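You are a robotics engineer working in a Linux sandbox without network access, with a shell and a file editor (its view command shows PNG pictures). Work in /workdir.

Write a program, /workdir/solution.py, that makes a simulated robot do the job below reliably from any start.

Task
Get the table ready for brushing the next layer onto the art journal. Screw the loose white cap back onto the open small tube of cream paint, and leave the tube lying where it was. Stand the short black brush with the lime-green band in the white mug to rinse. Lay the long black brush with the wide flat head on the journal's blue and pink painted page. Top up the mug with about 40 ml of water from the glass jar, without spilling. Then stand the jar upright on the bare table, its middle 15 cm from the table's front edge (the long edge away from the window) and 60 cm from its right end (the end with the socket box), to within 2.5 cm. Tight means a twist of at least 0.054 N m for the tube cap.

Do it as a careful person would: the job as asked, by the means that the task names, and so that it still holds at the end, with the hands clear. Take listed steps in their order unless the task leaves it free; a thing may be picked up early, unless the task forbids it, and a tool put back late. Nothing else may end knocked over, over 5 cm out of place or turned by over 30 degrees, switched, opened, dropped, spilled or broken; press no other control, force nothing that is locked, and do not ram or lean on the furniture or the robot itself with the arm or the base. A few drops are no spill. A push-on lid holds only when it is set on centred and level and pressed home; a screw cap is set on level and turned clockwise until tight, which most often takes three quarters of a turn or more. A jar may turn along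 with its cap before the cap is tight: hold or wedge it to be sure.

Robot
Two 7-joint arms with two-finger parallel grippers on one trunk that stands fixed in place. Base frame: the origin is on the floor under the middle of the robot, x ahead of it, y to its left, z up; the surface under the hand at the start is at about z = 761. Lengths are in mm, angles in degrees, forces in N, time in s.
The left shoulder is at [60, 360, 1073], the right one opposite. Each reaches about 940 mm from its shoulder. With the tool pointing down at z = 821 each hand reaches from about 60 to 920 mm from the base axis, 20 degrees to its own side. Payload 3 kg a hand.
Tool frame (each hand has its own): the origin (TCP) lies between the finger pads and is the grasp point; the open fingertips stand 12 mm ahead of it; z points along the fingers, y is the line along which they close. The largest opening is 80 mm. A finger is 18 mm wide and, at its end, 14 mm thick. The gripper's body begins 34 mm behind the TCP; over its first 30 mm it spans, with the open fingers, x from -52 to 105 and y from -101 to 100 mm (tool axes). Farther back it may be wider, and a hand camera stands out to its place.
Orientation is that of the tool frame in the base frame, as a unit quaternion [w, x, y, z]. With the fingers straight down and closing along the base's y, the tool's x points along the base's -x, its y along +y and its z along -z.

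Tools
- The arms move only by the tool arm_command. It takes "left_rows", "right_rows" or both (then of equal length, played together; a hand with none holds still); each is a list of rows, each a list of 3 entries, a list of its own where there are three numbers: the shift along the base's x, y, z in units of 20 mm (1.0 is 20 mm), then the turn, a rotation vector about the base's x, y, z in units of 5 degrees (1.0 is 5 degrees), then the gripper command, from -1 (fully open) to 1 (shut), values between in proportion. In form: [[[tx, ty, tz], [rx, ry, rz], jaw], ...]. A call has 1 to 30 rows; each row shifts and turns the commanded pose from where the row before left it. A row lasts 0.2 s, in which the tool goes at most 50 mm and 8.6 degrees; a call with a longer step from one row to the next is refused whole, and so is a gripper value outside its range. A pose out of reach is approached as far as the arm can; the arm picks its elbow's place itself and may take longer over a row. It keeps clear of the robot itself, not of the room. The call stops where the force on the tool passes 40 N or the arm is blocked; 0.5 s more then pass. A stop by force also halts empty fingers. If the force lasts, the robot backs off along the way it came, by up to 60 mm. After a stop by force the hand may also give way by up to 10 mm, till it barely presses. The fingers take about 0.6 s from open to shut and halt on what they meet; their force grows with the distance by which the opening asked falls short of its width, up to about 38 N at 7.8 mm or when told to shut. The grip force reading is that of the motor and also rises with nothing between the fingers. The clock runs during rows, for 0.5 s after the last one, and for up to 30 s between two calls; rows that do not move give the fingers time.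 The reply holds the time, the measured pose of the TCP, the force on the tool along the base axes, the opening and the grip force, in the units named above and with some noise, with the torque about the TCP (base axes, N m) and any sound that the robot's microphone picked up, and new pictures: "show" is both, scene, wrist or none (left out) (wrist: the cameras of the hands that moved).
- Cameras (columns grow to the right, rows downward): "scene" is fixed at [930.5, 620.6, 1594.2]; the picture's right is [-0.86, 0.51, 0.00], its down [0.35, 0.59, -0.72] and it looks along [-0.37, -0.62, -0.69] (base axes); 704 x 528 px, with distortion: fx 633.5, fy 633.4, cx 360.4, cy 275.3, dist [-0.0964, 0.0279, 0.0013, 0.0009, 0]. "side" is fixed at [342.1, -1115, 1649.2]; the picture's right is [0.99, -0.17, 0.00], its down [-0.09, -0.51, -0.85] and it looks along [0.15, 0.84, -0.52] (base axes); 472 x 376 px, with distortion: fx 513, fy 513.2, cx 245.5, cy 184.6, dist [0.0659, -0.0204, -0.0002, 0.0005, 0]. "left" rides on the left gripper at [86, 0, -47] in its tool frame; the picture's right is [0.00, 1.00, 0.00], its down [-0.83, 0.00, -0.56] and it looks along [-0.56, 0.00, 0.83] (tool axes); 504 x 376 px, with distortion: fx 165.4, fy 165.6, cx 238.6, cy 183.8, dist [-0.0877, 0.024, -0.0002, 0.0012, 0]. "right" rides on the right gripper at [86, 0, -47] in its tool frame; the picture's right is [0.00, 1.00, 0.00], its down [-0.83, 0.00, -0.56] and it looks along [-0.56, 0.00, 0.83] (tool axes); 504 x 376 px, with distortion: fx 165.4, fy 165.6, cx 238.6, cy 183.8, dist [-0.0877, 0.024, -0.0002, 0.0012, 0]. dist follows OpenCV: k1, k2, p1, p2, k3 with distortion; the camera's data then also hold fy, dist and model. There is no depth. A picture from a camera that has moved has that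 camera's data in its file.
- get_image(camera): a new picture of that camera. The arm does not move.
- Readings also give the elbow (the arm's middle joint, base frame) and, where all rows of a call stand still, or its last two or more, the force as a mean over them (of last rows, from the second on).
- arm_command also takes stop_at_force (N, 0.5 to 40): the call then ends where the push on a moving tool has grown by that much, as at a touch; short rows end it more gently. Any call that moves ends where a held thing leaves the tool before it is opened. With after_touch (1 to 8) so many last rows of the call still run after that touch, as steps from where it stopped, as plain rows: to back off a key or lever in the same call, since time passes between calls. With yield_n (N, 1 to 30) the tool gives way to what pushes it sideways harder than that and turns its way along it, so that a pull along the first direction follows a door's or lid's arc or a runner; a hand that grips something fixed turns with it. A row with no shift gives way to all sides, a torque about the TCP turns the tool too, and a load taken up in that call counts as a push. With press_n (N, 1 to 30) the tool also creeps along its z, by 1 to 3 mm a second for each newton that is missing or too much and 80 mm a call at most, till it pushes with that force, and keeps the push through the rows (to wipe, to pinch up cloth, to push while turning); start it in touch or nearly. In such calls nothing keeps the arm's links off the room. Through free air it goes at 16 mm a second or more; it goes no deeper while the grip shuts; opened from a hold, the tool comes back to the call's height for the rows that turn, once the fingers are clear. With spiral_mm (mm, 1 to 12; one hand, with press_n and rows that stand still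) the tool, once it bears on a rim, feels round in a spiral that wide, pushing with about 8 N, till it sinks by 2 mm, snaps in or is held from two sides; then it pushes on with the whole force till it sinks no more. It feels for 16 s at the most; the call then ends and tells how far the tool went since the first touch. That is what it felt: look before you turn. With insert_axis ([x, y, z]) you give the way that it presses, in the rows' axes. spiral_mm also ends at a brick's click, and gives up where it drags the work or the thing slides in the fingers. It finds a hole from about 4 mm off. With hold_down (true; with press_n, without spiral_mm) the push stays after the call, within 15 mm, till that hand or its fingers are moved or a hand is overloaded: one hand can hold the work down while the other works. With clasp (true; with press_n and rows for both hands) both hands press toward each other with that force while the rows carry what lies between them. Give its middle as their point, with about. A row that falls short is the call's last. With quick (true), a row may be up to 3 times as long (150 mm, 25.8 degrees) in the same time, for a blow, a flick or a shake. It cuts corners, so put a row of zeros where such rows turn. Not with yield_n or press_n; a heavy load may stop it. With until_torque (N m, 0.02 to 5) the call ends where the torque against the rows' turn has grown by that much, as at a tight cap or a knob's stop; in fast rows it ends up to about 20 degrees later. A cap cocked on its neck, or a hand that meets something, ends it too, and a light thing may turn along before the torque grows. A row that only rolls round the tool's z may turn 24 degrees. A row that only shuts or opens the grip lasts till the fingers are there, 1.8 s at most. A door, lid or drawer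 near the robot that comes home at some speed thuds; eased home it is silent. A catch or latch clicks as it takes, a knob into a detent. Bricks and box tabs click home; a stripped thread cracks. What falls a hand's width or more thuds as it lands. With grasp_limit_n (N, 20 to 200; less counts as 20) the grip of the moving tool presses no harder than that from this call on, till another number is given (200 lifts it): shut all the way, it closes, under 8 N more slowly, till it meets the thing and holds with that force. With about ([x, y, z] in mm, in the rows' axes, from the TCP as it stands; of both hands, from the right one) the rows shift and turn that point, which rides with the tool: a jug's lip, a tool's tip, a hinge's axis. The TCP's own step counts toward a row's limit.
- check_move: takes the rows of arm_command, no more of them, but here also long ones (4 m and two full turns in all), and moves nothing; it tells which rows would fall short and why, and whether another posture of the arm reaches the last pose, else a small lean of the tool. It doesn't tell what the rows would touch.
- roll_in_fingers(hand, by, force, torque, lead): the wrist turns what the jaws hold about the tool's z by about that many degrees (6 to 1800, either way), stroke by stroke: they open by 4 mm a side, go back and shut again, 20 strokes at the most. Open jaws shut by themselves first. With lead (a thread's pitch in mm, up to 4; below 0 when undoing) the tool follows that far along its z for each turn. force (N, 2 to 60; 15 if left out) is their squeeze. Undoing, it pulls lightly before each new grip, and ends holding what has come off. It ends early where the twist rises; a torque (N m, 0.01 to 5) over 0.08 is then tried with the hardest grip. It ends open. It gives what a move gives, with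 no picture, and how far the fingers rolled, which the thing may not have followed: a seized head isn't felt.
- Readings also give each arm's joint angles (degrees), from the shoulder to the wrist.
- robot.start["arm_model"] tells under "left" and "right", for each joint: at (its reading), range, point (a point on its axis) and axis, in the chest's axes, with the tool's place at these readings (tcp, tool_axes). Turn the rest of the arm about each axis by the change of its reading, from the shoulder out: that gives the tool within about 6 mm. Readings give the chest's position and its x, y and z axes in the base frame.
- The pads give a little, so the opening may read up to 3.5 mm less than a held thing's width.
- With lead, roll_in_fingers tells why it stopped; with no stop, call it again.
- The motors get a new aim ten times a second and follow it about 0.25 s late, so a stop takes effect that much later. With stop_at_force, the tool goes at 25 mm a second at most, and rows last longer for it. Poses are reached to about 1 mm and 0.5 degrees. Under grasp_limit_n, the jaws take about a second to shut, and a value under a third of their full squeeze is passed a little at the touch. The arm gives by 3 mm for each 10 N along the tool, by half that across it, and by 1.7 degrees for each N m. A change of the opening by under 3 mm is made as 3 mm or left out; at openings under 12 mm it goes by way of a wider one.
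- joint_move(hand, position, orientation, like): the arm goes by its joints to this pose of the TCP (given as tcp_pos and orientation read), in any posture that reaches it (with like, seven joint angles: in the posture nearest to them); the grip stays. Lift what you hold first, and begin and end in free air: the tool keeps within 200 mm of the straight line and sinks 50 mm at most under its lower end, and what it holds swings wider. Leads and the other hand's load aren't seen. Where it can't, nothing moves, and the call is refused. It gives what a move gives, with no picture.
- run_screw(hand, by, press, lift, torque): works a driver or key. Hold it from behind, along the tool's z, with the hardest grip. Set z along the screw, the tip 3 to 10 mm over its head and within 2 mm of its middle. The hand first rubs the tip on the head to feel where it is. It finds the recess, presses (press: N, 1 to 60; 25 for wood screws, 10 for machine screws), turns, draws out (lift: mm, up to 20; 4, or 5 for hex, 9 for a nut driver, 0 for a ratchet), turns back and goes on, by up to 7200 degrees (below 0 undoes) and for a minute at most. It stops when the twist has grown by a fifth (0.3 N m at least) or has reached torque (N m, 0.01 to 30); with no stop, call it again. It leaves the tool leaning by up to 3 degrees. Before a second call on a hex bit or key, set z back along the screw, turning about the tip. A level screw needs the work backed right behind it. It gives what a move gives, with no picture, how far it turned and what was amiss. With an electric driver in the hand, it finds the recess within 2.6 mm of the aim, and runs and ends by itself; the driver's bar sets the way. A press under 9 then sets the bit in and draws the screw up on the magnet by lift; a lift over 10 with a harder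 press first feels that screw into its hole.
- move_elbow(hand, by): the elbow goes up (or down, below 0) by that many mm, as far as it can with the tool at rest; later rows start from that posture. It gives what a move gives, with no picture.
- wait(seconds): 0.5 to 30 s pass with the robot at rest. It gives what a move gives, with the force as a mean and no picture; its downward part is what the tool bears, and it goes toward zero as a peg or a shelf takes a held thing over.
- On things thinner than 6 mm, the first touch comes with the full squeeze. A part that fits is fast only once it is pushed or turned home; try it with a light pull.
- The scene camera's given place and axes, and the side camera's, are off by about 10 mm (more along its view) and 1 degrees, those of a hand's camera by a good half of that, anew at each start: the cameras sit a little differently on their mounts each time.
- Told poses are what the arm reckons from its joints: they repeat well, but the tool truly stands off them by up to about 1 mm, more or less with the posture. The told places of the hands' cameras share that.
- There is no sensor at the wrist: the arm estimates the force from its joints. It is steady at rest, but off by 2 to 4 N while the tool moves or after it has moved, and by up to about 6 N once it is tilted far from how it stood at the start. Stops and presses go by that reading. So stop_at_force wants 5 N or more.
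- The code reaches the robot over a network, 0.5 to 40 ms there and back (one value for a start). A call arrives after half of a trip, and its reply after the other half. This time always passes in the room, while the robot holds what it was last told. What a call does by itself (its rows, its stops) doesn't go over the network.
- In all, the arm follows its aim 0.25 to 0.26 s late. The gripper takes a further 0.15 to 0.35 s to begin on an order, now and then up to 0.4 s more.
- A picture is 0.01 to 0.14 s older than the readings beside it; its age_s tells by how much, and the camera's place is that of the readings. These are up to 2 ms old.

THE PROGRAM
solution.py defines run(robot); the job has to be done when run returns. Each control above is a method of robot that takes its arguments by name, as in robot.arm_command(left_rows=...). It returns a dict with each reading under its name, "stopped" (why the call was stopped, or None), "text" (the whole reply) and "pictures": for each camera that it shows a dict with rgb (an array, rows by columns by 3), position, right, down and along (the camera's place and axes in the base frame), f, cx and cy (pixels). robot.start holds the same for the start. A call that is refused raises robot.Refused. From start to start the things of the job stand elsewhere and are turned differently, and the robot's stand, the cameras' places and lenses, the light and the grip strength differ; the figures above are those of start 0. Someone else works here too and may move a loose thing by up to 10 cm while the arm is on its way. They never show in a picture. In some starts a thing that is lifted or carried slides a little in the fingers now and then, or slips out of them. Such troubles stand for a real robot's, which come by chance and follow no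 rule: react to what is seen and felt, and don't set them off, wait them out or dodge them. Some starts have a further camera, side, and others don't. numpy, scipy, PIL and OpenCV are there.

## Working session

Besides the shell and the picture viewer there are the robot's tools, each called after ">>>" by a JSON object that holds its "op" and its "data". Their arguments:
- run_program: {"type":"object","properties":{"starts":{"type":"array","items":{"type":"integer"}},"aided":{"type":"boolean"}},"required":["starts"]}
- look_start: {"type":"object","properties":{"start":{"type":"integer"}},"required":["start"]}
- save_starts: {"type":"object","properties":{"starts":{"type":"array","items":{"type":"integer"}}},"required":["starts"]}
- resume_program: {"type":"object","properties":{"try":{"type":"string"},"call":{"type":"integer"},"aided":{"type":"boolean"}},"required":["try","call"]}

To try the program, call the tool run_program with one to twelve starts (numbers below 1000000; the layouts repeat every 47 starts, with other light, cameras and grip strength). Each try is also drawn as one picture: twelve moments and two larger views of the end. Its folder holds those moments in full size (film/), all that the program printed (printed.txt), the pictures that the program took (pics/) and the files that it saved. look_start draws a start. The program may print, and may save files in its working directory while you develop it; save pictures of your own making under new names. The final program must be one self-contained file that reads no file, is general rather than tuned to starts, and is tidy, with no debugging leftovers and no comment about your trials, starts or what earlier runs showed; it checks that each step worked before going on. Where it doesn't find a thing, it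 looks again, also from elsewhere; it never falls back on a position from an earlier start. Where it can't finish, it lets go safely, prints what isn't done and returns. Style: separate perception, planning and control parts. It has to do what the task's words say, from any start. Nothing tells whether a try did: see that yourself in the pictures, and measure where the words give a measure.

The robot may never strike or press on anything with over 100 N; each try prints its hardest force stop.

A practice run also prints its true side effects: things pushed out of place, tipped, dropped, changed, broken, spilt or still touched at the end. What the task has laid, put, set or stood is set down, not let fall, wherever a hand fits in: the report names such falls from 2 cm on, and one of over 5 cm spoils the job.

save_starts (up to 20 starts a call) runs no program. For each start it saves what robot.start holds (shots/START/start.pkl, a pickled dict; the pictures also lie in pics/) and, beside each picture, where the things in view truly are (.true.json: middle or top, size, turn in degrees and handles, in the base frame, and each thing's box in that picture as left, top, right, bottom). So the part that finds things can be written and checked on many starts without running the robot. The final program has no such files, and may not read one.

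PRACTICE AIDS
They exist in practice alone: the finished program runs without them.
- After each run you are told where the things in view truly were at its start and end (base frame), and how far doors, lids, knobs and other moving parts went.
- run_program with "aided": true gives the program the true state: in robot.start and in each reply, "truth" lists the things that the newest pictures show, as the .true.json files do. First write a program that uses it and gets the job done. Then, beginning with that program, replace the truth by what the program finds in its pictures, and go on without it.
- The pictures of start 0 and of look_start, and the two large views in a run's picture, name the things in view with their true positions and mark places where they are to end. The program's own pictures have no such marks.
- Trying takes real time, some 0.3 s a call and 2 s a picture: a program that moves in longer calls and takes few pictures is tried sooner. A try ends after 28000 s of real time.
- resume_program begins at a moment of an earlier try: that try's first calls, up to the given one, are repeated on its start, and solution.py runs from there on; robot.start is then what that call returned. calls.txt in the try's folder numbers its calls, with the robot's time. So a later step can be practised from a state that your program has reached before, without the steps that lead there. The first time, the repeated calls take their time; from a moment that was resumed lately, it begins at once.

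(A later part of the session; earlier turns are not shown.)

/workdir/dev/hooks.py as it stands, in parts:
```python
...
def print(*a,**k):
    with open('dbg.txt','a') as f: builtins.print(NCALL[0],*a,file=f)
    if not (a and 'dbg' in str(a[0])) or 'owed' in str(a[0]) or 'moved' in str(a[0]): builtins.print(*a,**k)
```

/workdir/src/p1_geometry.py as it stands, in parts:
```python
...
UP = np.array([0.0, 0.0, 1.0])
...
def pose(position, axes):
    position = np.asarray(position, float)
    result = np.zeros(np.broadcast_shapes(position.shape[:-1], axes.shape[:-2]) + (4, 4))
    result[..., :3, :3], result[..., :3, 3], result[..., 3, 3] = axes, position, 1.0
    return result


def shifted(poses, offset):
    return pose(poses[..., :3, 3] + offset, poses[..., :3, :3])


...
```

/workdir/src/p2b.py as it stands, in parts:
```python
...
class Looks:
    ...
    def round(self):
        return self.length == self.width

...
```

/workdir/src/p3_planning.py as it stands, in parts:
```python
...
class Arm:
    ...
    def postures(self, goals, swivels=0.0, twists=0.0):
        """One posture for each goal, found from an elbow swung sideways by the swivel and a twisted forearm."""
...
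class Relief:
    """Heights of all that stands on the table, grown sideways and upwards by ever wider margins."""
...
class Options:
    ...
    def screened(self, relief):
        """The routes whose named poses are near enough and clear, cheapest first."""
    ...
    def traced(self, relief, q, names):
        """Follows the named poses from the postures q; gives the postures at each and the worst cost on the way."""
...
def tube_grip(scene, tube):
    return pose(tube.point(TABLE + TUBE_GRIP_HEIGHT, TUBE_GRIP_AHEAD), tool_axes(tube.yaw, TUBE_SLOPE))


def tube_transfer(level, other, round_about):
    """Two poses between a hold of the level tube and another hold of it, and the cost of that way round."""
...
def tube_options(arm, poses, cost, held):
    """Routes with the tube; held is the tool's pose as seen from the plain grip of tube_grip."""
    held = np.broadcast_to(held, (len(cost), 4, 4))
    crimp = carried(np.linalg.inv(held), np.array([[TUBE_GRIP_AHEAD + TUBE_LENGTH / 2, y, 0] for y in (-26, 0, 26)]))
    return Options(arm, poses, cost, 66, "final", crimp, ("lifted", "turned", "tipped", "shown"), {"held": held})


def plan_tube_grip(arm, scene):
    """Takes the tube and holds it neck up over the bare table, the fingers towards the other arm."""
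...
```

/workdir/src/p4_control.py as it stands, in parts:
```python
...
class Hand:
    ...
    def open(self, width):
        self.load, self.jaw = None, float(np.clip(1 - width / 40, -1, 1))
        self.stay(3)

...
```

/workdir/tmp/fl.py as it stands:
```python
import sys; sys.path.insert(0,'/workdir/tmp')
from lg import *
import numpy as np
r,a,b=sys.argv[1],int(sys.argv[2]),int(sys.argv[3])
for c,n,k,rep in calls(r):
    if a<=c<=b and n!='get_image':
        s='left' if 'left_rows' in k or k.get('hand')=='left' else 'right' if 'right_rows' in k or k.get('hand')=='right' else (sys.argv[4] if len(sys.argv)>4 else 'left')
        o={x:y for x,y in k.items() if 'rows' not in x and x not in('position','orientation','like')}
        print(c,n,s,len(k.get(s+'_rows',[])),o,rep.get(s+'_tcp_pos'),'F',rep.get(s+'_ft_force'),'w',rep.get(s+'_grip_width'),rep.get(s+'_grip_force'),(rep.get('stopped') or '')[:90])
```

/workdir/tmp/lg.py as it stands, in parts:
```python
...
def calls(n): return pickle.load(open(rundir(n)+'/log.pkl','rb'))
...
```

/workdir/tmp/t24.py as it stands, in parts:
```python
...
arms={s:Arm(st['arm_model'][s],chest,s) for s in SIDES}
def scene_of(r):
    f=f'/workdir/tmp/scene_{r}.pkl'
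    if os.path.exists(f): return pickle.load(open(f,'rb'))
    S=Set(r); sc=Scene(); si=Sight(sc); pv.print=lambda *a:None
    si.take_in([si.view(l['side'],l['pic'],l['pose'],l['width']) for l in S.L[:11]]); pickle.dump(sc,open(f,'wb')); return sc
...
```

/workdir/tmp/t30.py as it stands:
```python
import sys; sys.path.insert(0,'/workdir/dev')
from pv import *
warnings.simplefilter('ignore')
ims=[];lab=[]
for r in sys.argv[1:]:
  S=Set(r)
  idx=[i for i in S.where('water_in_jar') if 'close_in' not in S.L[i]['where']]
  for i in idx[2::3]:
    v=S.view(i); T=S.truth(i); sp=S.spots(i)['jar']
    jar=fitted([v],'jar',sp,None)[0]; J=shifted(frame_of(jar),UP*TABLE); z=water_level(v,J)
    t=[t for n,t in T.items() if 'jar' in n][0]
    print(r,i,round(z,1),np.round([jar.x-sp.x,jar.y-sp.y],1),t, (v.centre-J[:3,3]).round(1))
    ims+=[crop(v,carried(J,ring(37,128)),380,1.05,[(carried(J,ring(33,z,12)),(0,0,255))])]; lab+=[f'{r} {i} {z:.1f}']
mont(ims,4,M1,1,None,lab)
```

>>> {"op": "run_program", "data": {"starts": [5,9,10,11,12,13,14,15,16,17], "aided": true}}

```text
start 5: the program ran to its end; ended at 1739 s after 987 calls; force stops 1, the hardest at 40 N; side effects: none; picture: runs/031_start5/film.png
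truly, at the start (base frame, mm): small cream paint tube middle [430.0, 180.0, 772.0], turned -90.0 degrees; lime-banded brush middle [638.0, 29.0, 766.0], turned 1.0 degrees; rinsing mug middle [912.0, 39.0, 810.0], turned 85.0 degrees; wide flat brush middle [751.0, -228.0, 767.0], turned 153.0 degrees; art journal middle [667.0, 122.0, 766.0], turned -89.0 degrees; water jar middle [843.0, -72.0, 825.0], turned -10.0 degrees; table front top [345.0, 100.0, 760.0], turned -90.0 degrees; ribbon offcut middle [573.0, 371.0, 762.0], its own corners [[555.0, 388.0, 762.0], [579.0, 349.0, 762.0], [591.0, 355.0, 762.0], [568.0, 393.0, 762.0]], 100% lying open; large pink paint tube middle [682.0, 287.0, 774.0], turned -82.0 degrees; large peach paint tube middle [686.0, 340.0, 774.0], turned -90.0 degrees; pink grid ruler middle [524.0, 229.0, 762.0], turned -91.0 degrees; clip lever middle [670.0, 201.0, 777.0], turned to -1.5 degrees (shut -31.0, open 30.0); wide flat brush bristles middle [649.0, -176.0, 766.0], turned to 0.1 degrees (shut -45.0, open 45.0); bulldog clip middle [669.0, 210.0, 769.0], turned -89.0 degrees; tube cap middle [743.0, 258.0, 779.0], turned 100.0 degrees; cream paint dab middle [589.0, -62.0, 765.0], slid to -0.0 (shut 0.0, open 1.0)
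truly, at the end (base frame, mm): small cream paint tube middle [430.0, 180.0, 772.0], turned 90.0 degrees; lime-banded brush middle [949.0, 50.0, 844.0], turned -135.0 degrees; rinsing mug middle [912.0, 39.0, 810.0], turned 85.0 degrees; wide flat brush middle [680.0, 122.0, 777.0], turned -156.0 degrees; art journal middle [668.0, 121.0, 766.0], turned -89.0 degrees; water jar middle [373.0, -145.0, 824.0], turned -30.0 degrees; table front top [345.0, 100.0, 760.0], turned -90.0 degrees; white canvas board middle [562.0, 630.0, 761.0], turned -87.0 degrees; ribbon offcut middle [573.0, 371.0, 762.0], its own corners [[555.0, 388.0, 762.0], [579.0, 349.0, 762.0], [591.0, 355.0, 762.0], [568.0, 393.0, 762.0]], 100% lying open
truly, parts that move: clip lever turns from -31 (shut) to 30 (open) degrees: -1.5 at the start, -31 to -1.4 on the way, -31 at the end; wide flat brush bristles turns from -45 (shut) to 45 (open) degrees: 0.1 at the start, -1.2 to 0.1 on the way, 0.1 at the end; cream paint dab slides from 0 (shut) to 1 (open) mm: -0 at the start, -0 to -0 on the way, -0 at the end; painted page turns from 0 (shut) to 180 (open) degrees: -0 at the start, -0 to -0 on the way, -0 at the end; lime-banded brush bristles turns from -45 (shut) to 45 (open) degrees: 0.1 at the start, -0.6 to 0.1 on the way, -0.4 at the end; peach paint dab slides from 0 (shut) to 1 (open) mm: -0 at the start, -0 to -0 on the way, -0 at the end; pink paint dab slides from 0 (shut) to 1 (open) mm: -0 at the start, -0 to -0 on the way, -0 at the end; red paint dab slides from 0 (shut) to 1 (open) mm: -0 at the start, -0 to -0 on the way, -0 at the end
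  SOUND 77 heard: thud
  STOP 77 arm_command stopped in row 27 (left hand): the held thing left the tool; the commanded pose is now the measured one
trouble: the tube slipped out of the fingers
  dbg moved tube Spot(x=458.5783073766283, y=170.25994623196638, yaw=-51.902888509299856) Spot(x=569.0528048601408, y=113.55690036706186, yaw=94.02091242340865) 0.56 0.72
trouble: there is no safe way for the tube
  STOP 224 arm_command stopped in row 6 (right hand): the held thing left the tool; the commanded pose is now the measured one
trouble: the cap slipped out of the fingers
  SOUND 302 heard: thud
  STOP 302 arm_command stopped in row 8 (left hand): the held thing left the tool; the commanded pose is now the measured one
trouble: the tube slipped out of the fingers
  STOP 370 arm_command stopped in row 7 (right hand): the held thing left the tool; the commanded pose is now the measured one
trouble: the cap slipped out of the fingers
  SOUND 448 heard: thud
  STOP 448 arm_command stopped in row 8 (left hand): the held thing left the tool; the commanded pose is now the measured one
trouble: the tube slipped out of the fingers
  STOP 547 roll_in_fingers the twist at the wrist rose to the torque asked for
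  STOP 581 arm_command stopped in row 6 (left hand): the held thing left the tool; the commanded pose is now the measured one
trouble: the short brush slipped out of the fingers
  STOP 642 arm_command stopped in row 2 (left hand): the held thing left the tool; the commanded pose is now the measured one
trouble: the short brush slipped out of the fingers
  STOP 721 arm_command stopped in row 3 (left hand): the held thing left the tool; the commanded pose is now the measured one
trouble: the short brush slipped out of the fingers
  STOP 781 arm_command stopped in row 1 (left hand): the force on the tool passed its limit at 40 N (the readings are from after the stop); the commanded pose is now the measured one
trouble: the short brush slipped out of the fingers
  dbg owed 40.0 244.4 0.0
  dbg owed -0.7 203.6 0.0
all done
cpu 207

start 9: the program ran to its end; ended at 496 s after 271 calls; force stops 0; side effects: none; picture: runs/031_start9/film.png
truly, at the start (base frame, mm): small cream paint tube middle [480.0, 130.0, 772.0], turned -90.0 degrees; lime-banded brush middle [706.0, -260.0, 766.0], turned 23.0 degrees; rinsing mug middle [883.0, -45.0, 810.0], turned -100.0 degrees; wide flat brush middle [647.0, -191.0, 767.0], turned 0.0 degrees; art journal middle [717.0, 72.0, 766.0], turned -89.0 degrees; water jar middle [940.0, -167.0, 825.0], turned 153.0 degrees; table front top [395.0, 50.0, 760.0], turned -90.0 degrees; large pink paint tube middle [732.0, 237.0, 774.0], turned -82.0 degrees; large peach paint tube middle [736.0, 290.0, 774.0], turned -90.0 degrees; ribbon offcut middle [623.0, 321.0, 762.0], its own corners [[605.0, 338.0, 762.0], [629.0, 299.0, 762.0], [641.0, 304.0, 762.0], [618.0, 343.0, 762.0]], 100% lying open; clip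 lever middle [720.0, 151.0, 777.0], turned to -1.5 degrees (shut -31.0, open 30.0); pink grid ruler middle [574.0, 179.0, 762.0], turned -91.0 degrees; cream paint dab middle [639.0, -112.0, 765.0], slid to -0.0 (shut 0.0, open 1.0); bulldog clip middle [719.0, 160.0, 769.0], turned -89.0 degrees; tube cap middle [793.0, 208.0, 779.0], turned 100.0 degrees; tube cap middle [450.0, -10.0, 769.0], turned -90.0 degrees
truly, at the end (base frame, mm): small cream paint tube middle [479.0, 130.0, 772.0], turned -91.0 degrees; lime-banded brush middle [868.0, -20.0, 843.0], turned -94.0 degrees; rinsing mug middle [883.0, -45.0, 810.0], turned -100.0 degrees; wide flat brush middle [727.0, 77.0, 777.0], turned -151.0 degrees; art journal middle [717.0, 72.0, 766.0], turned -89.0 degrees; water jar middle [422.0, -198.0, 824.0], turned -135.0 degrees; table front top [395.0, 50.0, 760.0], turned -90.0 degrees; white canvas board middle [612.0, 580.0, 761.0], turned -87.0 degrees
truly, parts that move: clip lever turns from -31 (shut) to 30 (open) degrees: -1.5 at the start, -31 to -1.5 on the way, -31 at the end; cream paint dab slides from 0 (shut) to 1 (open) mm: -0 at the start, -0 to -0 on the way, -0 at the end; painted page turns from 0 (shut) to 180 (open) degrees: -0 at the start, -0 to -0 on the way, -0 at the end; peach paint dab slides from 0 (shut) to 1 (open) mm: -0 at the start, -0 to -0 on the way, -0 at the end; pink paint dab slides from 0 (shut) to 1 (open) mm: -0 at the start, -0 to -0 on the way, -0 at the end; red paint dab slides from 0 (shut) to 1 (open) mm: -0 at the start, -0 to -0 on the way, -0 at the end; wide flat brush bristles turns from -45 (shut) to 45 (open) degrees: 0.1 at the start, -1.1 to 0.1 on the way, 0.1 at the end; heat tool switch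 slides from 0 (shut) to 12 (open) mm: 0 at the start, 0 to 0 on the way, 0 at the end
  STOP 92 roll_in_fingers the twist at the wrist rose to the torque asked for
  dbg owed 40.0 193.4 0.0
  dbg owed -9.2 144.2 0.0
all done
cpu 45

start 10: the program ran to its end; ended at 623 s after 355 calls; force stops 0; side effects: none; picture: runs/031_start10/film.png
truly, at the start (base frame, mm): small cream paint tube middle [480.0, 130.0, 772.0], turned -90.0 degrees; lime-banded brush middle [688.0, -21.0, 766.0], turned 1.0 degrees; rinsing mug middle [883.0, -45.0, 810.0], turned -100.0 degrees; wide flat brush middle [776.0, -218.0, 767.0], turned -170.0 degrees; art journal middle [717.0, 72.0, 766.0], turned -89.0 degrees; water jar middle [952.0, -262.0, 825.0], turned 91.0 degrees; table front top [395.0, 50.0, 760.0], turned -90.0 degrees; pink grid ruler middle [574.0, 179.0, 762.0], turned -91.0 degrees; ribbon offcut middle [623.0, 321.0, 762.0], its own corners [[605.0, 338.0, 762.0], [628.0, 300.0, 762.0], [641.0, 305.0, 762.0], [618.0, 343.0, 762.0]], 100% lying open; wide flat brush bristles middle [663.0, -238.0, 766.0], turned to 0.1 degrees (shut -45.0, open 45.0); clip lever middle [720.0, 151.0, 777.0], turned to -1.5 degrees (shut -31.0, open 30.0); large pink paint tube middle [732.0, 237.0, 774.0], turned -82.0 degrees; bulldog clip middle [719.0, 160.0, 769.0], turned -89.0 degrees; large peach paint tube middle [736.0, 290.0, 774.0], turned -90.0 degrees; heat tool switch middle [786.0, -421.0, 816.0], slid to 0.0 (shut 0.0, open 12.0); cream paint dab middle [639.0, -112.0, 765.0], slid to -0.0 (shut 0.0, open 1.0)
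truly, at the end (base frame, mm): small cream paint tube middle [480.0, 129.0, 772.0], turned -90.0 degrees; lime-banded brush middle [868.0, -20.0, 843.0], turned -93.0 degrees; rinsing mug middle [883.0, -45.0, 810.0], turned -100.0 degrees; wide flat brush middle [711.0, 69.0, 777.0], turned 29.0 degrees; art journal middle [717.0, 72.0, 766.0], turned -89.0 degrees; water jar middle [420.0, -199.0, 824.0], turned 170.0 degrees; table front top [395.0, 50.0, 760.0], turned -90.0 degrees; white canvas board middle [612.0, 580.0, 761.0], turned -87.0 degrees
truly, parts that move: wide flat brush bristles turns from -45 (shut) to 45 (open) degrees: 0.1 at the start, -0.8 to 0.1 on the way, 0.1 at the end; clip lever turns from -31 (shut) to 30 (open) degrees: -1.5 at the start, -31 to -1.5 on the way, -31 at the end; heat tool switch slides from 0 (shut) to 12 (open) mm: 0 at the start, 0 to 0 on the way, 0 at the end; cream paint dab slides from 0 (shut) to 1 (open) mm: -0 at the start, -0 to -0 on the way, -0 at the end; painted page turns from 0 (shut) to 180 (open) degrees: -0 at the start, -0 to -0 on the way, -0 at the end; lime-banded brush bristles turns from -45 (shut) to 45 (open) degrees: 0.1 at the start, -0.5 to 0.1 on the way, -0.4 at the end; peach paint dab slides from 0 (shut) to 1 (open) mm: -0 at the start, -0 to -0 on the way, -0 at the end; pink paint dab slides from 0 (shut) to 1 (open) mm: -0 at the start, -0 to -0 on the way, -0 at the end
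  STOP 76 arm_command stopped in row 8 (left hand): the held thing left the tool; the commanded pose is now the measured one
trouble: the tube slipped out of the fingers
  STOP 176 roll_in_fingers the twist at the wrist rose to the torque asked for
  dbg owed 40.0 207.0 0.0
  dbg owed 1.0 168.0 0.1
all done
cpu 54

start 11: the program ran to its end; ended at 199 s after 96 calls; force stops 0; side effects: cream tube was pushed out of place; cream tube is still touched; picture: runs/031_start11/film.png
truly, at the start (base frame, mm): small cream paint tube middle [430.0, 80.0, 772.0], turned -90.0 degrees; lime-banded brush middle [866.0, -156.0, 766.0], turned -175.0 degrees; rinsing mug middle [915.0, -24.0, 810.0], turned -179.0 degrees; wide flat brush middle [624.0, -295.0, 767.0], turned 23.0 degrees; art journal middle [667.0, 22.0, 766.0], turned -89.0 degrees; water jar middle [818.0, -267.0, 825.0], turned 16.0 degrees; table front top [345.0, 0.0, 760.0], turned -90.0 degrees; clip lever middle [670.0, 101.0, 777.0], turned to -1.5 degrees (shut -31.0, open 30.0); large pink paint tube middle [682.0, 187.0, 774.0], turned -82.0 degrees; tube cap middle [743.0, 158.0, 779.0], turned 100.0 degrees; bulldog clip middle [669.0, 110.0, 769.0], turned -89.0 degrees; large peach paint tube middle [686.0, 240.0, 774.0], turned -90.0 degrees; nozzle cap middle [774.0, 201.0, 783.0], turned -82.0 degrees; nozzle cap middle [780.0, 240.0, 783.0], turned -90.0 degrees; painted page middle [667.0, 23.0, 771.0], turned to -0.0 degrees (shut 0.0, open 180.0); small red paint tube middle [808.0, 170.0, 770.0], turned 100.0 degrees
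truly, at the end (base frame, mm): small cream paint tube middle [430.0, 61.0, 891.0], turned 178.0 degrees; lime-banded brush middle [866.0, -156.0, 766.0], turned -175.0 degrees; rinsing mug middle [915.0, -24.0, 810.0], turned -179.0 degrees; wide flat brush middle [624.0, -295.0, 767.0], turned 23.0 degrees; art journal middle [667.0, 22.0, 766.0], turned -89.0 degrees; water jar middle [818.0, -267.0, 825.0], turned 16.0 degrees; table front top [345.0, 0.0, 760.0], turned -90.0 degrees; tube cap middle [430.0, 60.0, 958.0], turned -97.0 degrees; pink grid ruler middle [524.0, 129.0, 762.0], turned -91.0 degrees; clip lever middle [670.0, 101.0, 777.0], turned to -1.5 degrees (shut -31.0, open 30.0); painted page middle [667.0, 23.0, 771.0], turned to -0.0 degrees (shut 0.0, open 180.0); bulldog clip middle [669.0, 110.0, 769.0], turned -89.0 degrees; ribbon offcut middle [573.0, 271.0, 762.0], its own corners [[555.0, 288.0, 762.0], [578.0, 250.0, 762.0], [591.0, 255.0, 762.0], [568.0, 293.0, 762.0]], 100% lying open; cream paint dab middle [589.0, -162.0, 765.0], slid to -0.0 (shut 0.0, open 1.0); large pink paint tube middle [682.0, 187.0, 774.0], turned -82.0 degrees; peach paint dab middle [615.0, -168.0, 765.0], slid to -0.0 (shut 0.0, open 1.0)
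truly, parts that move: clip lever turns from -31 (shut) to 30 (open) degrees: -1.5 at the start, -1.5 to -1.5 on the way, -1.5 at the end; painted page turns from 0 (shut) to 180 (open) degrees: -0 at the start, -0 to -0 on the way, -0 at the end; wooden bristle brush bristles turns from -45 (shut) to 45 (open) degrees: 0 at the start, 0 to 0 on the way, 0 at the end; cream paint dab slides from 0 (shut) to 1 (open) mm: -0 at the start, -0 to -0 on the way, -0 at the end; peach paint dab slides from 0 (shut) to 1 (open) mm: -0 at the start, -0 to -0 on the way, -0 at the end; pink paint dab slides from 0 (shut) to 1 (open) mm: -0 at the start, -0 to -0 on the way, -0 at the end; red paint dab slides from 0 (shut) to 1 (open) mm: -0 at the start, -0 to -0 on the way, -0 at the end; wide flat brush bristles turns from -45 (shut) to 45 (open) degrees: 0.1 at the start, 0.1 to 0.1 on the way, 0.1 at the end
  STOP 92 roll_in_fingers the twist at the wrist rose to the torque asked for
trouble: there is no safe way to lay the tube down
trouble: there is no safe way to lay the tube down
trouble: there is no safe way to lay the tube down
trouble: there is no safe way to lay the tube down
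trouble: there is no safe way to lay the tube down
trouble: there is no safe way to lay the tube down
trouble: there is no safe way to lay the tube down
trouble: there is no safe way to lay the tube down
trouble: there is no safe way to lay the tube down
trouble: there is no safe way to lay the tube down
trouble: there is no safe way to lay the tube down
trouble: there is no safe way to lay the tube down
trouble: there is no safe way to lay the tube down
trouble: there is no safe way to lay the tube down
trouble: there is no safe way to lay the tube down
not done: screw the cap onto the tube; stand the short brush in the mug; lay the long brush on the page; top up the mug and stand the jar in its place
cpu 25

start 12: the program ran to its end; ended at 483 s after 274 calls; force stops 0; side effects: none; picture: runs/031_start12/film.png
truly, at the start (base frame, mm): small cream paint tube middle [430.0, 80.0, 772.0], turned -90.0 degrees; lime-banded brush middle [638.0, -71.0, 766.0], turned 1.0 degrees; rinsing mug middle [930.0, -86.0, 810.0], turned -10.0 degrees; wide flat brush middle [623.0, -254.0, 767.0], turned 18.0 degrees; art journal middle [667.0, 22.0, 766.0], turned -89.0 degrees; water jar middle [831.0, -275.0, 825.0], turned 115.0 degrees; table front top [345.0, 0.0, 760.0], turned -90.0 degrees; cream paint dab middle [589.0, -162.0, 765.0], slid to -0.0 (shut 0.0, open 1.0); peach paint dab middle [615.0, -168.0, 765.0], slid to -0.0 (shut 0.0, open 1.0); pink paint dab middle [636.0, -171.0, 765.0], slid to -0.0 (shut 0.0, open 1.0); red paint dab middle [663.0, -171.0, 765.0], slid to -0.0 (shut 0.0, open 1.0); paint palette middle [659.0, -156.0, 762.0], turned -92.0 degrees; wide flat brush bristles middle [733.0, -218.0, 766.0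], turned to 0.1 degrees (shut -45.0, open 45.0); large pink paint tube middle [682.0, 187.0, 774.0], turned -82.0 degrees; clip lever middle [670.0, 101.0, 777.0], turned to -1.5 degrees (shut -31.0, open 30.0); tube cap middle [400.0, -60.0, 769.0], turned -90.0 degrees
truly, at the end (base frame, mm): small cream paint tube middle [431.0, 79.0, 772.0], turned -90.0 degrees; lime-banded brush middle [928.0, -82.0, 843.0], turned -95.0 degrees; rinsing mug middle [930.0, -86.0, 810.0], turned -10.0 degrees; wide flat brush middle [676.0, 26.0, 777.0], turned -152.0 degrees; art journal middle [667.0, 22.0, 766.0], turned -89.0 degrees; water jar middle [372.0, -247.0, 824.0], turned -152.0 degrees; table front top [345.0, 0.0, 760.0], turned -90.0 degrees; white canvas board middle [562.0, 530.0, 761.0], turned -87.0 degrees; large white paint tube middle [578.0, 666.0, 773.0], turned -91.0 degrees
truly, parts that move: cream paint dab slides from 0 (shut) to 1 (open) mm: -0 at the start, -0 to -0 on the way, -0 at the end; peach paint dab slides from 0 (shut) to 1 (open) mm: -0 at the start, -0 to -0 on the way, -0 at the end; pink paint dab slides from 0 (shut) to 1 (open) mm: -0 at the start, -0 to -0 on the way, -0 at the end; red paint dab slides from 0 (shut) to 1 (open) mm: -0 at the start, -0 to -0 on the way, -0 at the end; wide flat brush bristles turns from -45 (shut) to 45 (open) degrees: 0.1 at the start, -1.3 to 0.1 on the way, 0.1 at the end; clip lever turns from -31 (shut) to 30 (open) degrees: -1.5 at the start, -31 to -1.4 on the way, -31 at the end; painted page turns from 0 (shut) to 180 (open) degrees: -0 at the start, -0 to -0 on the way, -0 at the end; wooden bristle brush bristles turns from -45 (shut) to 45 (open) degrees: 0 at the start,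 0 to 0 on the way, 0 at the end
  STOP 92 roll_in_fingers the twist at the wrist rose to the torque asked for
  dbg owed 40.0 237.6 0.0
  dbg owed -4.1 193.4 0.0
all done
cpu 41

start 13: the program ran to its end; ended at 864 s after 481 calls; force stops 0; side effects: none; picture: runs/031_start13/film.png
truly, at the start (base frame, mm): small cream paint tube middle [480.0, 180.0, 772.0], turned -90.0 degrees; lime-banded brush middle [688.0, 29.0, 766.0], turned 1.0 degrees; rinsing mug middle [869.0, -47.0, 810.0], turned 155.0 degrees; wide flat brush middle [647.0, -141.0, 767.0], turned 0.0 degrees; art journal middle [717.0, 122.0, 766.0], turned -89.0 degrees; water jar middle [884.0, -241.0, 825.0], turned 115.0 degrees; table front top [395.0, 100.0, 760.0], turned -90.0 degrees; pink grid ruler middle [574.0, 229.0, 762.0], turned -91.0 degrees; ribbon offcut middle [623.0, 371.0, 762.0], its own corners [[605.0, 388.0, 762.0], [629.0, 349.0, 762.0], [641.0, 354.0, 762.0], [618.0, 393.0, 762.0]], 100% lying open; large pink paint tube middle [732.0, 287.0, 774.0], turned -82.0 degrees; clip lever middle [720.0, 201.0, 777.0], turned to -1.5 degrees (shut -31.0, open 30.0); large peach paint tube middle [736.0, 340.0, 774.0], turned -90.0 degrees; bulldog clip middle [719.0, 210.0, 769.0], turned -89.0 degrees; heat tool switch middle [786.0, -371.0, 816.0], slid to 0.0 (shut 0.0, open 12.0); tube cap middle [793.0, 258.0, 779.0], turned 100.0 degrees; nozzle cap middle [824.0, 300.0, 783.0], turned -82.0 degrees
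truly, at the end (base frame, mm): small cream paint tube middle [474.0, 178.0, 772.0], turned 89.0 degrees; lime-banded brush middle [887.0, -12.0, 843.0], turned -120.0 degrees; rinsing mug middle [869.0, -47.0, 810.0], turned 155.0 degrees; wide flat brush middle [728.0, 119.0, 777.0], turned -158.0 degrees; art journal middle [718.0, 120.0, 766.0], turned -88.0 degrees; water jar middle [419.0, -139.0, 824.0], turned -167.0 degrees; table front top [395.0, 100.0, 760.0], turned -90.0 degrees; white canvas board middle [612.0, 630.0, 761.0], turned -87.0 degrees
truly, parts that move: clip lever turns from -31 (shut) to 30 (open) degrees: -1.5 at the start, -31 to -1.2 on the way, -31 at the end; heat tool switch slides from 0 (shut) to 12 (open) mm: 0 at the start, 0 to 0 on the way, 0 at the end; painted page turns from 0 (shut) to 180 (open) degrees: -0 at the start, -0 to -0 on the way, -0 at the end; cream paint dab slides from 0 (shut) to 1 (open) mm: -0 at the start, -0 to -0 on the way, -0 at the end; peach paint dab slides from 0 (shut) to 1 (open) mm: -0 at the start, -0 to -0 on the way, -0 at the end; pink paint dab slides from 0 (shut) to 1 (open) mm: -0 at the start, -0 to -0 on the way, -0 at the end; lime-banded brush bristles turns from -45 (shut) to 45 (open) degrees: 0.1 at the start, -0.1 to 0.4 on the way, 0.4 at the end; red paint dab slides from 0 (shut) to 1 (open) mm: -0 at the start, -0 to -0 on the way, -0 at the end
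  STOP 61 arm_command stopped in row 8 (right hand): the held thing left the tool; the commanded pose is now the measured one
trouble: the cap slipped out of the fingers
  SOUND 141 heard: thud
  STOP 141 arm_command stopped in row 4 (left hand): the held thing left the tool; the commanded pose is now the measured one
trouble: the tube slipped out of the fingers
  STOP 240 roll_in_fingers the twist at the wrist rose to the torque asked for
  SOUND 272 heard: thud, thud
  STOP 272 arm_command stopped in row 10 (left hand): the held thing left the tool; the commanded pose is now the measured one
trouble: the short brush slipped out of the fingers
  dbg owed 40.0 191.8 0.0
  dbg owed 6.1 157.8 0.6
all done
cpu 105

start 14: the program ran to its end; ended at 472 s after 270 calls; force stops 0; side effects: none; picture: runs/031_start14/film.png
truly, at the start (base frame, mm): small cream paint tube middle [430.0, 180.0, 772.0], turned -90.0 degrees; lime-banded brush middle [638.0, 29.0, 766.0], turned 1.0 degrees; rinsing mug middle [877.0, 26.0, 810.0], turned 163.0 degrees; wide flat brush middle [645.0, -196.0, 767.0], turned 10.0 degrees; art journal middle [667.0, 122.0, 766.0], turned -89.0 degrees; water jar middle [854.0, -111.0, 825.0], turned -113.0 degrees; table front top [345.0, 100.0, 760.0], turned -90.0 degrees; heat tool switch middle [736.0, -371.0, 816.0], slid to 0.0 (shut 0.0, open 12.0); ribbon offcut middle [573.0, 371.0, 762.0], its own corners [[555.0, 388.0, 762.0], [579.0, 349.0, 762.0], [591.0, 355.0, 762.0], [568.0, 393.0, 762.0]], 100% lying open; large pink paint tube middle [682.0, 287.0, 774.0], turned -82.0 degrees; large peach paint tube middle [686.0, 340.0, 774.0], turned -90.0 degrees; pink grid ruler middle [524.0, 229.0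, 762.0], turned -91.0 degrees; clip lever middle [670.0, 201.0, 777.0], turned to -1.5 degrees (shut -31.0, open 30.0); bulldog clip middle [669.0, 210.0, 769.0], turned -89.0 degrees; tube cap middle [743.0, 258.0, 779.0], turned 100.0 degrees; nozzle cap middle [774.0, 300.0, 783.0], turned -82.0 degrees
truly, at the end (base frame, mm): small cream paint tube middle [430.0, 179.0, 772.0], turned -90.0 degrees; lime-banded brush middle [896.0, 64.0, 847.0], turned -121.0 degrees; rinsing mug middle [877.0, 26.0, 810.0], turned 163.0 degrees; wide flat brush middle [659.0, 118.0, 777.0], turned 29.0 degrees; art journal middle [667.0, 122.0, 766.0], turned -89.0 degrees; water jar middle [370.0, -148.0, 824.0], turned -154.0 degrees; table front top [345.0, 100.0, 760.0], turned -90.0 degrees; white canvas board middle [562.0, 630.0, 761.0], turned -87.0 degrees; ribbon offcut middle [573.0, 371.0, 762.0], its own corners [[555.0, 388.0, 762.0], [579.0, 349.0, 762.0], [591.0, 355.0, 762.0], [568.0, 393.0, 762.0]], 100% lying open
truly, parts that move: heat tool switch slides from 0 (shut) to 12 (open) mm: 0 at the start, 0 to 0 on the way, 0 at the end; clip lever turns from -31 (shut) to 30 (open) degrees: -1.5 at the start, -31 to -1.5 on the way, -31 at the end; painted page turns from 0 (shut) to 180 (open) degrees: -0 at the start, -0 to -0 on the way, -0 at the end; cream paint dab slides from 0 (shut) to 1 (open) mm: -0 at the start, -0 to -0 on the way, -0 at the end; lime-banded brush bristles turns from -45 (shut) to 45 (open) degrees: 0.1 at the start, -22.4 to 0.1 on the way, -0.2 at the end; peach paint dab slides from 0 (shut) to 1 (open) mm: -0 at the start, -0 to -0 on the way, -0 at the end; pink paint dab slides from 0 (shut) to 1 (open) mm: -0 at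 the start, -0 to -0 on the way, -0 at the end; red paint dab slides from 0 (shut) to 1 (open) mm: -0 at the start, -0 to -0 on the way, -0 at the end
  STOP 92 roll_in_fingers the twist at the wrist rose to the torque asked for
  dbg owed 40.0 213.8 0.0
  dbg owed -5.2 168.6 0.0
all done
cpu 46

start 15: the program ran to its end; ended at 702 s after 400 calls; force stops 0; side effects: none; picture: runs/031_start15/film.png
truly, at the start (base frame, mm): small cream paint tube middle [430.0, 180.0, 772.0], turned -90.0 degrees; lime-banded brush middle [638.0, 29.0, 766.0], turned 1.0 degrees; rinsing mug middle [833.0, 5.0, 810.0], turned -100.0 degrees; wide flat brush middle [674.0, -224.0, 767.0], turned 171.0 degrees; art journal middle [667.0, 122.0, 766.0], turned -89.0 degrees; water jar middle [935.0, -212.0, 825.0], turned -135.0 degrees; table front top [345.0, 100.0, 760.0], turned -90.0 degrees; large pink paint tube middle [682.0, 287.0, 774.0], turned -82.0 degrees; large peach paint tube middle [686.0, 340.0, 774.0], turned -90.0 degrees; clip lever middle [670.0, 201.0, 777.0], turned to -1.5 degrees (shut -31.0, open 30.0); ribbon offcut middle [573.0, 371.0, 762.0], its own corners [[555.0, 388.0, 762.0], [578.0, 350.0, 762.0], [591.0, 355.0, 762.0], [568.0, 393.0, 762.0]], 100% lying open; tube cap middle [743.0, 258.0, 779.0], turned 100.0 degrees; bulldog clip middle [669.0, 210.0, 769.0], turned -89.0 degrees; nozzle cap middle [774.0, 301.0, 783.0], turned -82.0 degrees; pink grid ruler middle [524.0, 229.0, 762.0], turned -91.0 degrees; nozzle cap middle [780.0, 340.0, 783.0], turned -90.0 degrees
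truly, at the end (base frame, mm): small cream paint tube middle [436.0, 179.0, 772.0], turned -89.0 degrees; lime-banded brush middle [835.0, 18.0, 843.0], turned -152.0 degrees; rinsing mug middle [833.0, 5.0, 810.0], turned -100.0 degrees; wide flat brush middle [654.0, 131.0, 777.0], turned 22.0 degrees; art journal middle [665.0, 126.0, 766.0], turned -89.0 degrees; water jar middle [367.0, -142.0, 824.0], turned -173.0 degrees; table front top [345.0, 100.0, 760.0], turned -90.0 degrees; white canvas board middle [562.0, 630.0, 761.0], turned -87.0 degrees; ribbon offcut middle [573.0, 371.0, 762.0], its own corners [[555.0, 388.0, 762.0], [578.0, 350.0, 762.0], [591.0, 355.0, 762.0], [568.0, 393.0, 762.0]], 100% lying open
truly, parts that move: clip lever turns from -31 (shut) to 30 (open) degrees: -1.5 at the start, -31 to -1.2 on the way, -31 at the end; painted page turns from 0 (shut) to 180 (open) degrees: -0 at the start, -0 to -0 on the way, -0 at the end; cream paint dab slides from 0 (shut) to 1 (open) mm: -0 at the start, -0 to -0 on the way, -0 at the end; lime-banded brush bristles turns from -45 (shut) to 45 (open) degrees: 0.1 at the start, -1 to 0.1 on the way, -0.4 at the end; peach paint dab slides from 0 (shut) to 1 (open) mm: -0 at the start, -0 to -0 on the way, -0 at the end; wide flat brush bristles turns from -45 (shut) to 45 (open) degrees: 0.1 at the start, -2.3 to 0.1 on the way, 0.1 at the end; pink paint dab slides from 0 (shut) to 1 (open) mm: -0 at the start, -0 to -0 on the way, -0 at the end; red paint dab slides from 0 (shut) to 1 (open) mm: -0 at the start, -0 to -0 on the way, -0 at the end
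  STOP 92 roll_in_fingers the twist at the wrist rose to the torque asked for
  SOUND 97 heard: thud, thud
  STOP 97 arm_command stopped in row 16 (left hand): the held thing left the tool; the commanded pose is now the measured one
trouble: the tube slipped out of the fingers
  STOP 158 arm_command stopped in row 6 (right hand): the held thing left the tool; the commanded pose is now the measured one
trouble: the tube slipped out of the fingers
  dbg owed 40.0 225.7 0.0
  dbg owed -16.0 169.7 0.0
all done
cpu 71

start 16: the program ran to its end; ended at 669 s after 378 calls; force stops 0; side effects: none; picture: runs/031_start16/film.png
truly, at the start (base frame, mm): small cream paint tube middle [430.0, 280.0, 772.0], turned -90.0 degrees; lime-banded brush middle [928.0, 260.0, 766.0], turned -98.0 degrees; rinsing mug middle [833.0, 105.0, 810.0], turned -100.0 degrees; wide flat brush middle [710.0, -212.0, 766.0], turned -161.0 degrees; art journal middle [667.0, 222.0, 766.0], turned -89.0 degrees; water jar middle [888.0, -105.0, 825.0], turned -134.0 degrees; table front top [345.0, 200.0, 760.0], turned -90.0 degrees; pink grid ruler middle [524.0, 329.0, 762.0], turned -91.0 degrees; tube cap middle [400.0, 140.0, 769.0], turned -90.0 degrees; clip lever middle [670.0, 301.0, 777.0], turned to -1.5 degrees (shut -31.0, open 30.0); painted page middle [667.0, 223.0, 771.0], turned to -0.0 degrees (shut 0.0, open 180.0); bulldog clip middle [669.0, 310.0, 769.0], turned -89.0 degrees; large pink paint tube middle [682.0, 387.0, 774.0], turned -82.0 degrees; ribbon offcut middle [573.0, 471.0, 762.0], its own corners [[555.0, 488.0, 762.0], [578.0, 450.0, 762.0], [591.0, 455.0, 762.0], [568.0, 493.0, 762.0]], 100% lying open; cream paint dab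 middle [589.0, 38.0, 765.0], slid to -0.0 (shut 0.0, open 1.0); tube cap middle [743.0, 358.0, 779.0], turned 100.0 degrees
truly, at the end (base frame, mm): small cream paint tube middle [430.0, 279.0, 772.0], turned -90.0 degrees; lime-banded brush middle [835.0, 118.0, 843.0], turned -153.0 degrees; rinsing mug middle [833.0, 105.0, 810.0], turned -100.0 degrees; wide flat brush middle [679.0, 215.0, 777.0], turned -161.0 degrees; art journal middle [667.0, 222.0, 766.0], turned -89.0 degrees; water jar middle [370.0, -45.0, 824.0], turned -159.0 degrees; table front top [345.0, 200.0, 760.0], turned -90.0 degrees; ribbon offcut middle [573.0, 471.0, 762.0], its own corners [[555.0, 488.0, 762.0], [578.0, 450.0, 762.0], [591.0, 455.0, 762.0], [568.0, 493.0, 762.0]], 100% lying open; pink grid ruler middle [524.0, 329.0, 762.0], turned -91.0 degrees; tube cap middle [496.0, 280.0, 781.0], turned 70.0 degrees
truly, parts that move: clip lever turns from -31 (shut) to 30 (open) degrees: -1.5 at the start, -31 to -1.5 on the way, -31 at the end; painted page turns from 0 (shut) to 180 (open) degrees: -0 at the start, -0 to -0 on the way, -0 at the end; cream paint dab slides from 0 (shut) to 1 (open) mm: -0 at the start, -0 to -0 on the way, -0 at the end; peach paint dab slides from 0 (shut) to 1 (open) mm: -0 at the start, -0 to -0 on the way, -0 at the end; pink paint dab slides from 0 (shut) to 1 (open) mm: -0 at the start, -0 to -0 on the way, -0 at the end; red paint dab slides from 0 (shut) to 1 (open) mm: -0 at the start, -0 to -0 on the way, -0 at the end; lime-banded brush bristles turns from -45 (shut) to 45 (open) degrees: 0.1 at the start, -1.8 to 0.1 on the way, -0.4 at the end; wide flat brush bristles turns from -45 (shut) to 45 (open) degrees: 0.1 at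 the start, -1.4 to 0.1 on the way, 0.1 at the end
  STOP 77 arm_command stopped in row 19 (left hand): the held thing left the tool; the commanded pose is now the measured one
trouble: the tube slipped out of the fingers
trouble: the cap slipped out of the fingers
  STOP 174 roll_in_fingers the twist at the wrist rose to the torque asked for
  dbg owed 40.0 190.1 0.0
  dbg owed -5.8 144.2 0.0
all done
cpu 56

start 17: the program ran to its end; ended at 479 s after 271 calls; force stops 0; side effects: none; picture: runs/031_start17/film.png
truly, at the start (base frame, mm): small cream paint tube middle [430.0, 130.0, 772.0], turned -90.0 degrees; lime-banded brush middle [573.0, -274.0, 766.0], turned 29.0 degrees; rinsing mug middle [833.0, -45.0, 810.0], turned -100.0 degrees; wide flat brush middle [858.0, -232.0, 767.0], turned 179.0 degrees; art journal middle [667.0, 72.0, 766.0], turned -89.0 degrees; water jar middle [865.0, -161.0, 825.0], turned 1.0 degrees; table front top [345.0, 50.0, 760.0], turned -90.0 degrees; pink grid ruler middle [524.0, 179.0, 762.0], turned -91.0 degrees; heat tool switch middle [736.0, -421.0, 816.0], slid to 0.0 (shut 0.0, open 12.0); clip lever middle [670.0, 151.0, 777.0], turned to -1.5 degrees (shut -31.0, open 30.0); bulldog clip middle [669.0, 160.0, 769.0], turned -89.0 degrees; lime-banded brush bristles middle [649.0, -232.0, 765.0], turned to 0.1 degrees (shut -45.0, open 45.0); ribbon offcut middle [573.0, 321.0, 762.0], its own corners [[555.0, 338.0, 762.0], [578.0, 300.0, 762.0], [591.0, 305.0, 762.0], [568.0, 343.0, 762.0]], 100% lying open; large pink paint tube middle [682.0, 237.0, 774.0], turned -82.0 degrees; painted page middle [667.0, 73.0, 771.0], turned to -0.0 degrees (shut 0.0, open 180.0); heat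 tool middle [742.0, -420.0, 786.0], turned 2.0 degrees
truly, at the end (base frame, mm): small cream paint tube middle [427.0, 128.0, 772.0], turned -90.0 degrees; lime-banded brush middle [805.0, -23.0, 843.0], turned -62.0 degrees; rinsing mug middle [833.0, -45.0, 810.0], turned -100.0 degrees; wide flat brush middle [671.0, 74.0, 777.0], turned -152.0 degrees; art journal middle [667.0, 72.0, 766.0], turned -89.0 degrees; water jar middle [371.0, -201.0, 824.0], turned 91.0 degrees; table front top [345.0, 50.0, 760.0], turned -90.0 degrees; white canvas board middle [562.0, 580.0, 761.0], turned -87.0 degrees
truly, parts that move: heat tool switch slides from 0 (shut) to 12 (open) mm: 0 at the start, 0 to 0 on the way, 0 at the end; clip lever turns from -31 (shut) to 30 (open) degrees: -1.5 at the start, -31 to -1.5 on the way, -31 at the end; lime-banded brush bristles turns from -45 (shut) to 45 (open) degrees: 0.1 at the start, -0.5 to 0.1 on the way, -0.4 at the end; painted page turns from 0 (shut) to 180 (open) degrees: -0 at the start, -0 to -0 on the way, -0 at the end; cream paint dab slides from 0 (shut) to 1 (open) mm: -0 at the start, -0 to -0 on the way, -0 at the end; peach paint dab slides from 0 (shut) to 1 (open) mm: -0 at the start, -0 to -0 on the way, -0 at the end; pink paint dab slides from 0 (shut) to 1 (open) mm: -0 at the start, -0 to -0 on the way, -0 at the end; red paint dab slides from 0 (shut) to 1 (open) mm: -0 at the start, -0 to -0 on the way, -0 at the end
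  STOP 92 roll_in_fingers the twist at the wrist rose to the torque asked for
  dbg owed 40.0 195.1 0.0
  dbg owed 4.4 159.5 0.4
all done
cpu 38
```

```bash
cd /workdir; python tmp/fl.py 31_11 74 96 | cut -c1-170; cat > tmp/t39.py <<'EOF'
exec(open('/workdir/tmp/t24.py').read().split("if __name__")[0])
sc=scene_of('31_11'); arm=arms['left']; home=sc.things['tube']; sc.things.pop('cap')
r=plan_tube_grip(arm,sc); print(r.cost,{k:np.degrees(v).round() for k,v in r.postures.items()})
sc.things.pop('tube')
last=calls('31_11')[-1][3]; P_=pose(last['left_tcp_pos'],Rotation.from_quat(np.roll(last['left_orientation'],-1)).as_matrix()); q=np.radians(last['left_joint angles']); print(last['left_joint angles'])
held=np.eye(4)
starts,finals=np.tile(P_,(2,1,1)),np.tile(tube_grip(sc,home),(2,1,1)); near=shifted(finals,UP*55)
turned,tipped,cost=tube_transfer(near,starts,np.arange(2)); poses={"start":starts,"tipped":tipped,"turned":turned,"near":near,"final":finals}
o=tube_options(arm,poses,cost,held); R=Relief(sc,['tube']); print(cost,len(o.screened(R).cost)); qq=np.tile(q,(2,1)); seq=list(poses)
for a,b in zip(seq,seq[1:]):
    p,w=o.traced(R,qq,[a,b]); qq=p[b]; print(b,w.round(1),np.degrees(qq[0]).round())
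EOF
python tmp/t39.py; grep -h "levels\|pour\|owed" runs/031_start9/dbg.txt runs/031_start15/dbg.txt runs/031_start13/dbg.txt runs/031_start17/dbg.txt
```

```text
74 arm_command left 7 {'stop_at_force': 6.0} [448.8, 79.0, 775.8] F [0.8, -1.1, 1.3] w 66.1 0.1 
75 arm_command left 3 {'grasp_limit_n': 20} [448.8, 79.0, 775.8] F [0.7, -1.1, 1.3] w 39.5 19.7 
76 arm_command left 8 {} [448.1, 79.0, 830.5] F [0.5, -1.6, -1.6] w 39.5 19.8 
77 arm_command left 30 {} [431.6, 62.6, 911.0] F [2.4, -2.0, -1.6] w 39.5 19.8 
78 arm_command left 5 {} [429.7, 61.3, 911.0] F [3.8, -1.5, -1.6] w 39.5 20.1 
79 arm_command right 21 {} [452.0, 80.0, 1017.6] F [-0.1, -0.7, -1.2] w 34.6 20.0 
80 arm_command right 1 {} [453.0, 79.5, 992.9] F [1.0, 0.3, 1.2] w 34.6 19.5 
81 wait left 0 {'seconds': 0.5} [429.8, 61.3, 910.8] F [3.3, -0.6, -1.0] w 39.5 20.1 
83 arm_command right 17 {} [402.0, 72.6, 993.6] F [1.3, 0.0, 0.2] w 34.6 19.8 
84 wait left 0 {'seconds': 0.5} [429.9, 61.4, 910.8] F [3.3, -1.0, -1.2] w 39.5 20.2 
86 arm_command right 9 {} [424.9, 89.7, 992.8] F [0.1, 1.1, -0.4] w 34.6 20.7 
87 wait left 0 {'seconds': 0.5} [429.9, 61.4, 910.8] F [3.1, -1.7, -0.9] w 39.5 20.2 
89 arm_command right 6 {} [429.6, 59.9, 978.2] F [0.8, -0.7, -0.1] w 34.6 20.0 
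90 arm_command right 15 {'stop_at_force': 6.0} [429.7, 60.5, 966.9] F [-0.3, 1.9, -0.8] w 34.6 20.4 stopped in row 12 (right hand): the force on the tool changed by as mu
91 arm_command right 5 {'press_n': 6} [429.8, 60.6, 965.8] F [-2.2, 2.0, 5.9] w 34.6 20.2 
92 roll_in_fingers right 0 {'hand': 'right', 'by': 720, 'force': 20, 'torque': 0.1, 'lead': 3.0} [429.7, 60.7, 963.4] F [-0.1, 0.8, 0.0] w 53.2 0.1 the twist at the wrist
93 arm_command right 3 {} [429.7, 60.7, 963.4] F [-0.1, 1.0, 0.0] w 70.3 0.2 
94 arm_command right 1 {} [430.0, 60.3, 1003.4] F [0.4, 1.2, -0.8] w 70.3 0.0 
95 arm_command right 3 {} [430.0, 60.0, 1091.0] F [0.3, -0.4, -0.7] w 70.3 0.1 
96 joint_move right 0 {'hand': 'right'} [349.9, -530.6, 1110.7] F [1.4, 1.3, -1.7] w 70.3 0.0 
1.231552211558311 {'final': array([ 51.,  25., -13., 143.,   4.,   7.,  36.]), 'near': array([ 56.,  15., -18., 145.,   0.,  14.,  39.]), 'above': array([ 60.,   0., -23., 145.,  -9.,  28.,  44.]), 'entry': array([ 60., -16., -22., 133., -10.,  59.,  44.]), 'lifted': array([ 56.,  15., -18., 145.,   0.,  14.,  39.]), 'turned': array([ 41.,  12.,  -3., 147.,   4.,  14.,  -6.]), 'tipped': array([ -31.,    3.,   69.,  147.,  108.,   22., -137.]), 'shown': array([ -40.,   32.,   54.,  145.,   93.,   63., -168.])}
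[-41.8, 33.3, 55.3, 145.4, 92.5, 61.8, -168.8]
[0.5 1.5] 2
tipped [0.5 0. ] [ -35.    4.   72.  147.  109.   21. -138.]
turned [inf  0.] [ -11.   51.   66.  119.  113.  -50. -127.]
near [inf inf] [ -2.  46.  55. 116. 116. -48. -88.]
final [inf inf] [  3.  51.  49. 116. 110. -43. -82.]
203   dbg levels [61.  60.7 59.7]
203   dbg owed 40.0 193.4 0.0
229   dbg pour right 42.5 [1.3 0.4 0.5]
269   dbg levels [46.7 46.  45.8]
269   dbg owed -9.2 144.2 0.0
333   dbg levels [69.9 70.1 70.9]
333   dbg owed 40.0 225.7 0.0
359   dbg pour right 39.2 [-0.1  1.4  1.1]
398   dbg levels [53.8 53.4 52.7]
398   dbg owed -16.0 169.7 0.0
413   dbg levels [60.  60.2 59.3]
413   dbg owed 40.0 191.8 0.0
439   dbg pour right 40.8 [ 2.5 -2.7 -1.1]
479   dbg levels [50.1 49.7 50.9]
479   dbg owed 6.1 157.8 0.6
203   dbg levels [60.6 60.8 61.2]
203   dbg owed 40.0 195.1 0.0
229   dbg pour right 33.5 [ 2.8 -0.8  0.5]
269   dbg levels [50.2 50.5 50.5]
269   dbg owed 4.4 159.5 0.4
```

```bash
cd /workdir; sed -i 's/z=water_level(v,J)$/z=water_level(v,jar)/; s/,t, (v.centre/,t["centre"], (v.centre/' tmp/t30.py; python tmp/t30.py 31_15 31_9 31_13 31_17; python tmp/fl.py 31_15 350 366 right | cut -c1-150
```

```text
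31_15 69 71.0 [-1.8  1.5] [935.0, -212.0, 825.0] [ -3.3   6.4 178.3]
31_15 84 52.6 [1.2 1.2] [367.0, -142.0, 824.0] [ -0.6   0.6 190.5]
31_9 41 59.8 [-1.2 -1. ] [940.0, -167.0, 825.0] [  4.9   0.7 191. ]
31_9 56 46.0 [1.8 1.8] [422.0, -198.0, 824.0] [ -2.5  -1.4 181.4]
31_13 86 59.5 [-1.1 -1.4] [884.0, -241.0, 825.0] [ -3.4   4.6 192. ]
31_13 101 51.0 [0.7 1. ] [419.0, -139.0, 824.0] [  3.1   7.9 184.9]
31_17 41 61.2 [-0.8 -2.2] [865.0, -161.0, 825.0] [  0.5  -1.9 181.5]
31_17 56 50.5 [2.2 0.7] [371.0, -201.0, 824.0] [  6.1   3.  174.5]
350 arm_command right 6 {} [930.1, -210.5, 878.8] F [-0.8, 2.3, -6.7] w 71.6 42.6 
351 wait right 0 {'seconds': 0.5} [930.1, -210.3, 878.8] F [-0.7, 2.3, -6.7] w 71.6 42.2 
353 arm_command right 15 {} [744.0, -88.3, 879.5] F [-0.2, 1.3, -7.4] w 71.0 39.6 
354 arm_command right 9 {} [756.8, -49.1, 895.2] F [-0.1, -1.0, -8.6] w 71.0 39.2 
355 wait right 0 {'seconds': 0.5} [756.9, -49.3, 895.3] F [0.0, -1.1, -8.5] w 71.0 39.0 
357 arm_command right 18 {} [761.8, -37.2, 900.7] F [0.1, -0.1, -6.8] w 71.0 39.9 
358 wait right 0 {'seconds': 0.5} [761.8, -37.4, 900.6] F [0.1, 0.0, -6.5] w 71.0 39.2 
360 check_move right 13 {} None F None w None None 
361 arm_command right 13 {} [761.7, -37.7, 902.0] F [-1.5, 1.2, -5.3] w 71.0 39.2 
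362 arm_command right 15 {} [753.0, -50.5, 898.5] F [-1.9, 0.7, -6.6] w 71.0 38.8 
363 arm_command right 8 {} [743.9, -88.6, 879.1] F [-0.5, 1.7, -5.9] w 71.0 39.9 
364 arm_command right 25 {} [367.0, -141.0, 880.0] F [-1.1, 0.5, -7.6] w 71.0 40.0 
365 wait right 0 {'seconds': 0.5} [367.3, -140.9, 879.9] F [-1.0, 0.5, -7.6] w 71.0 39.9 
```

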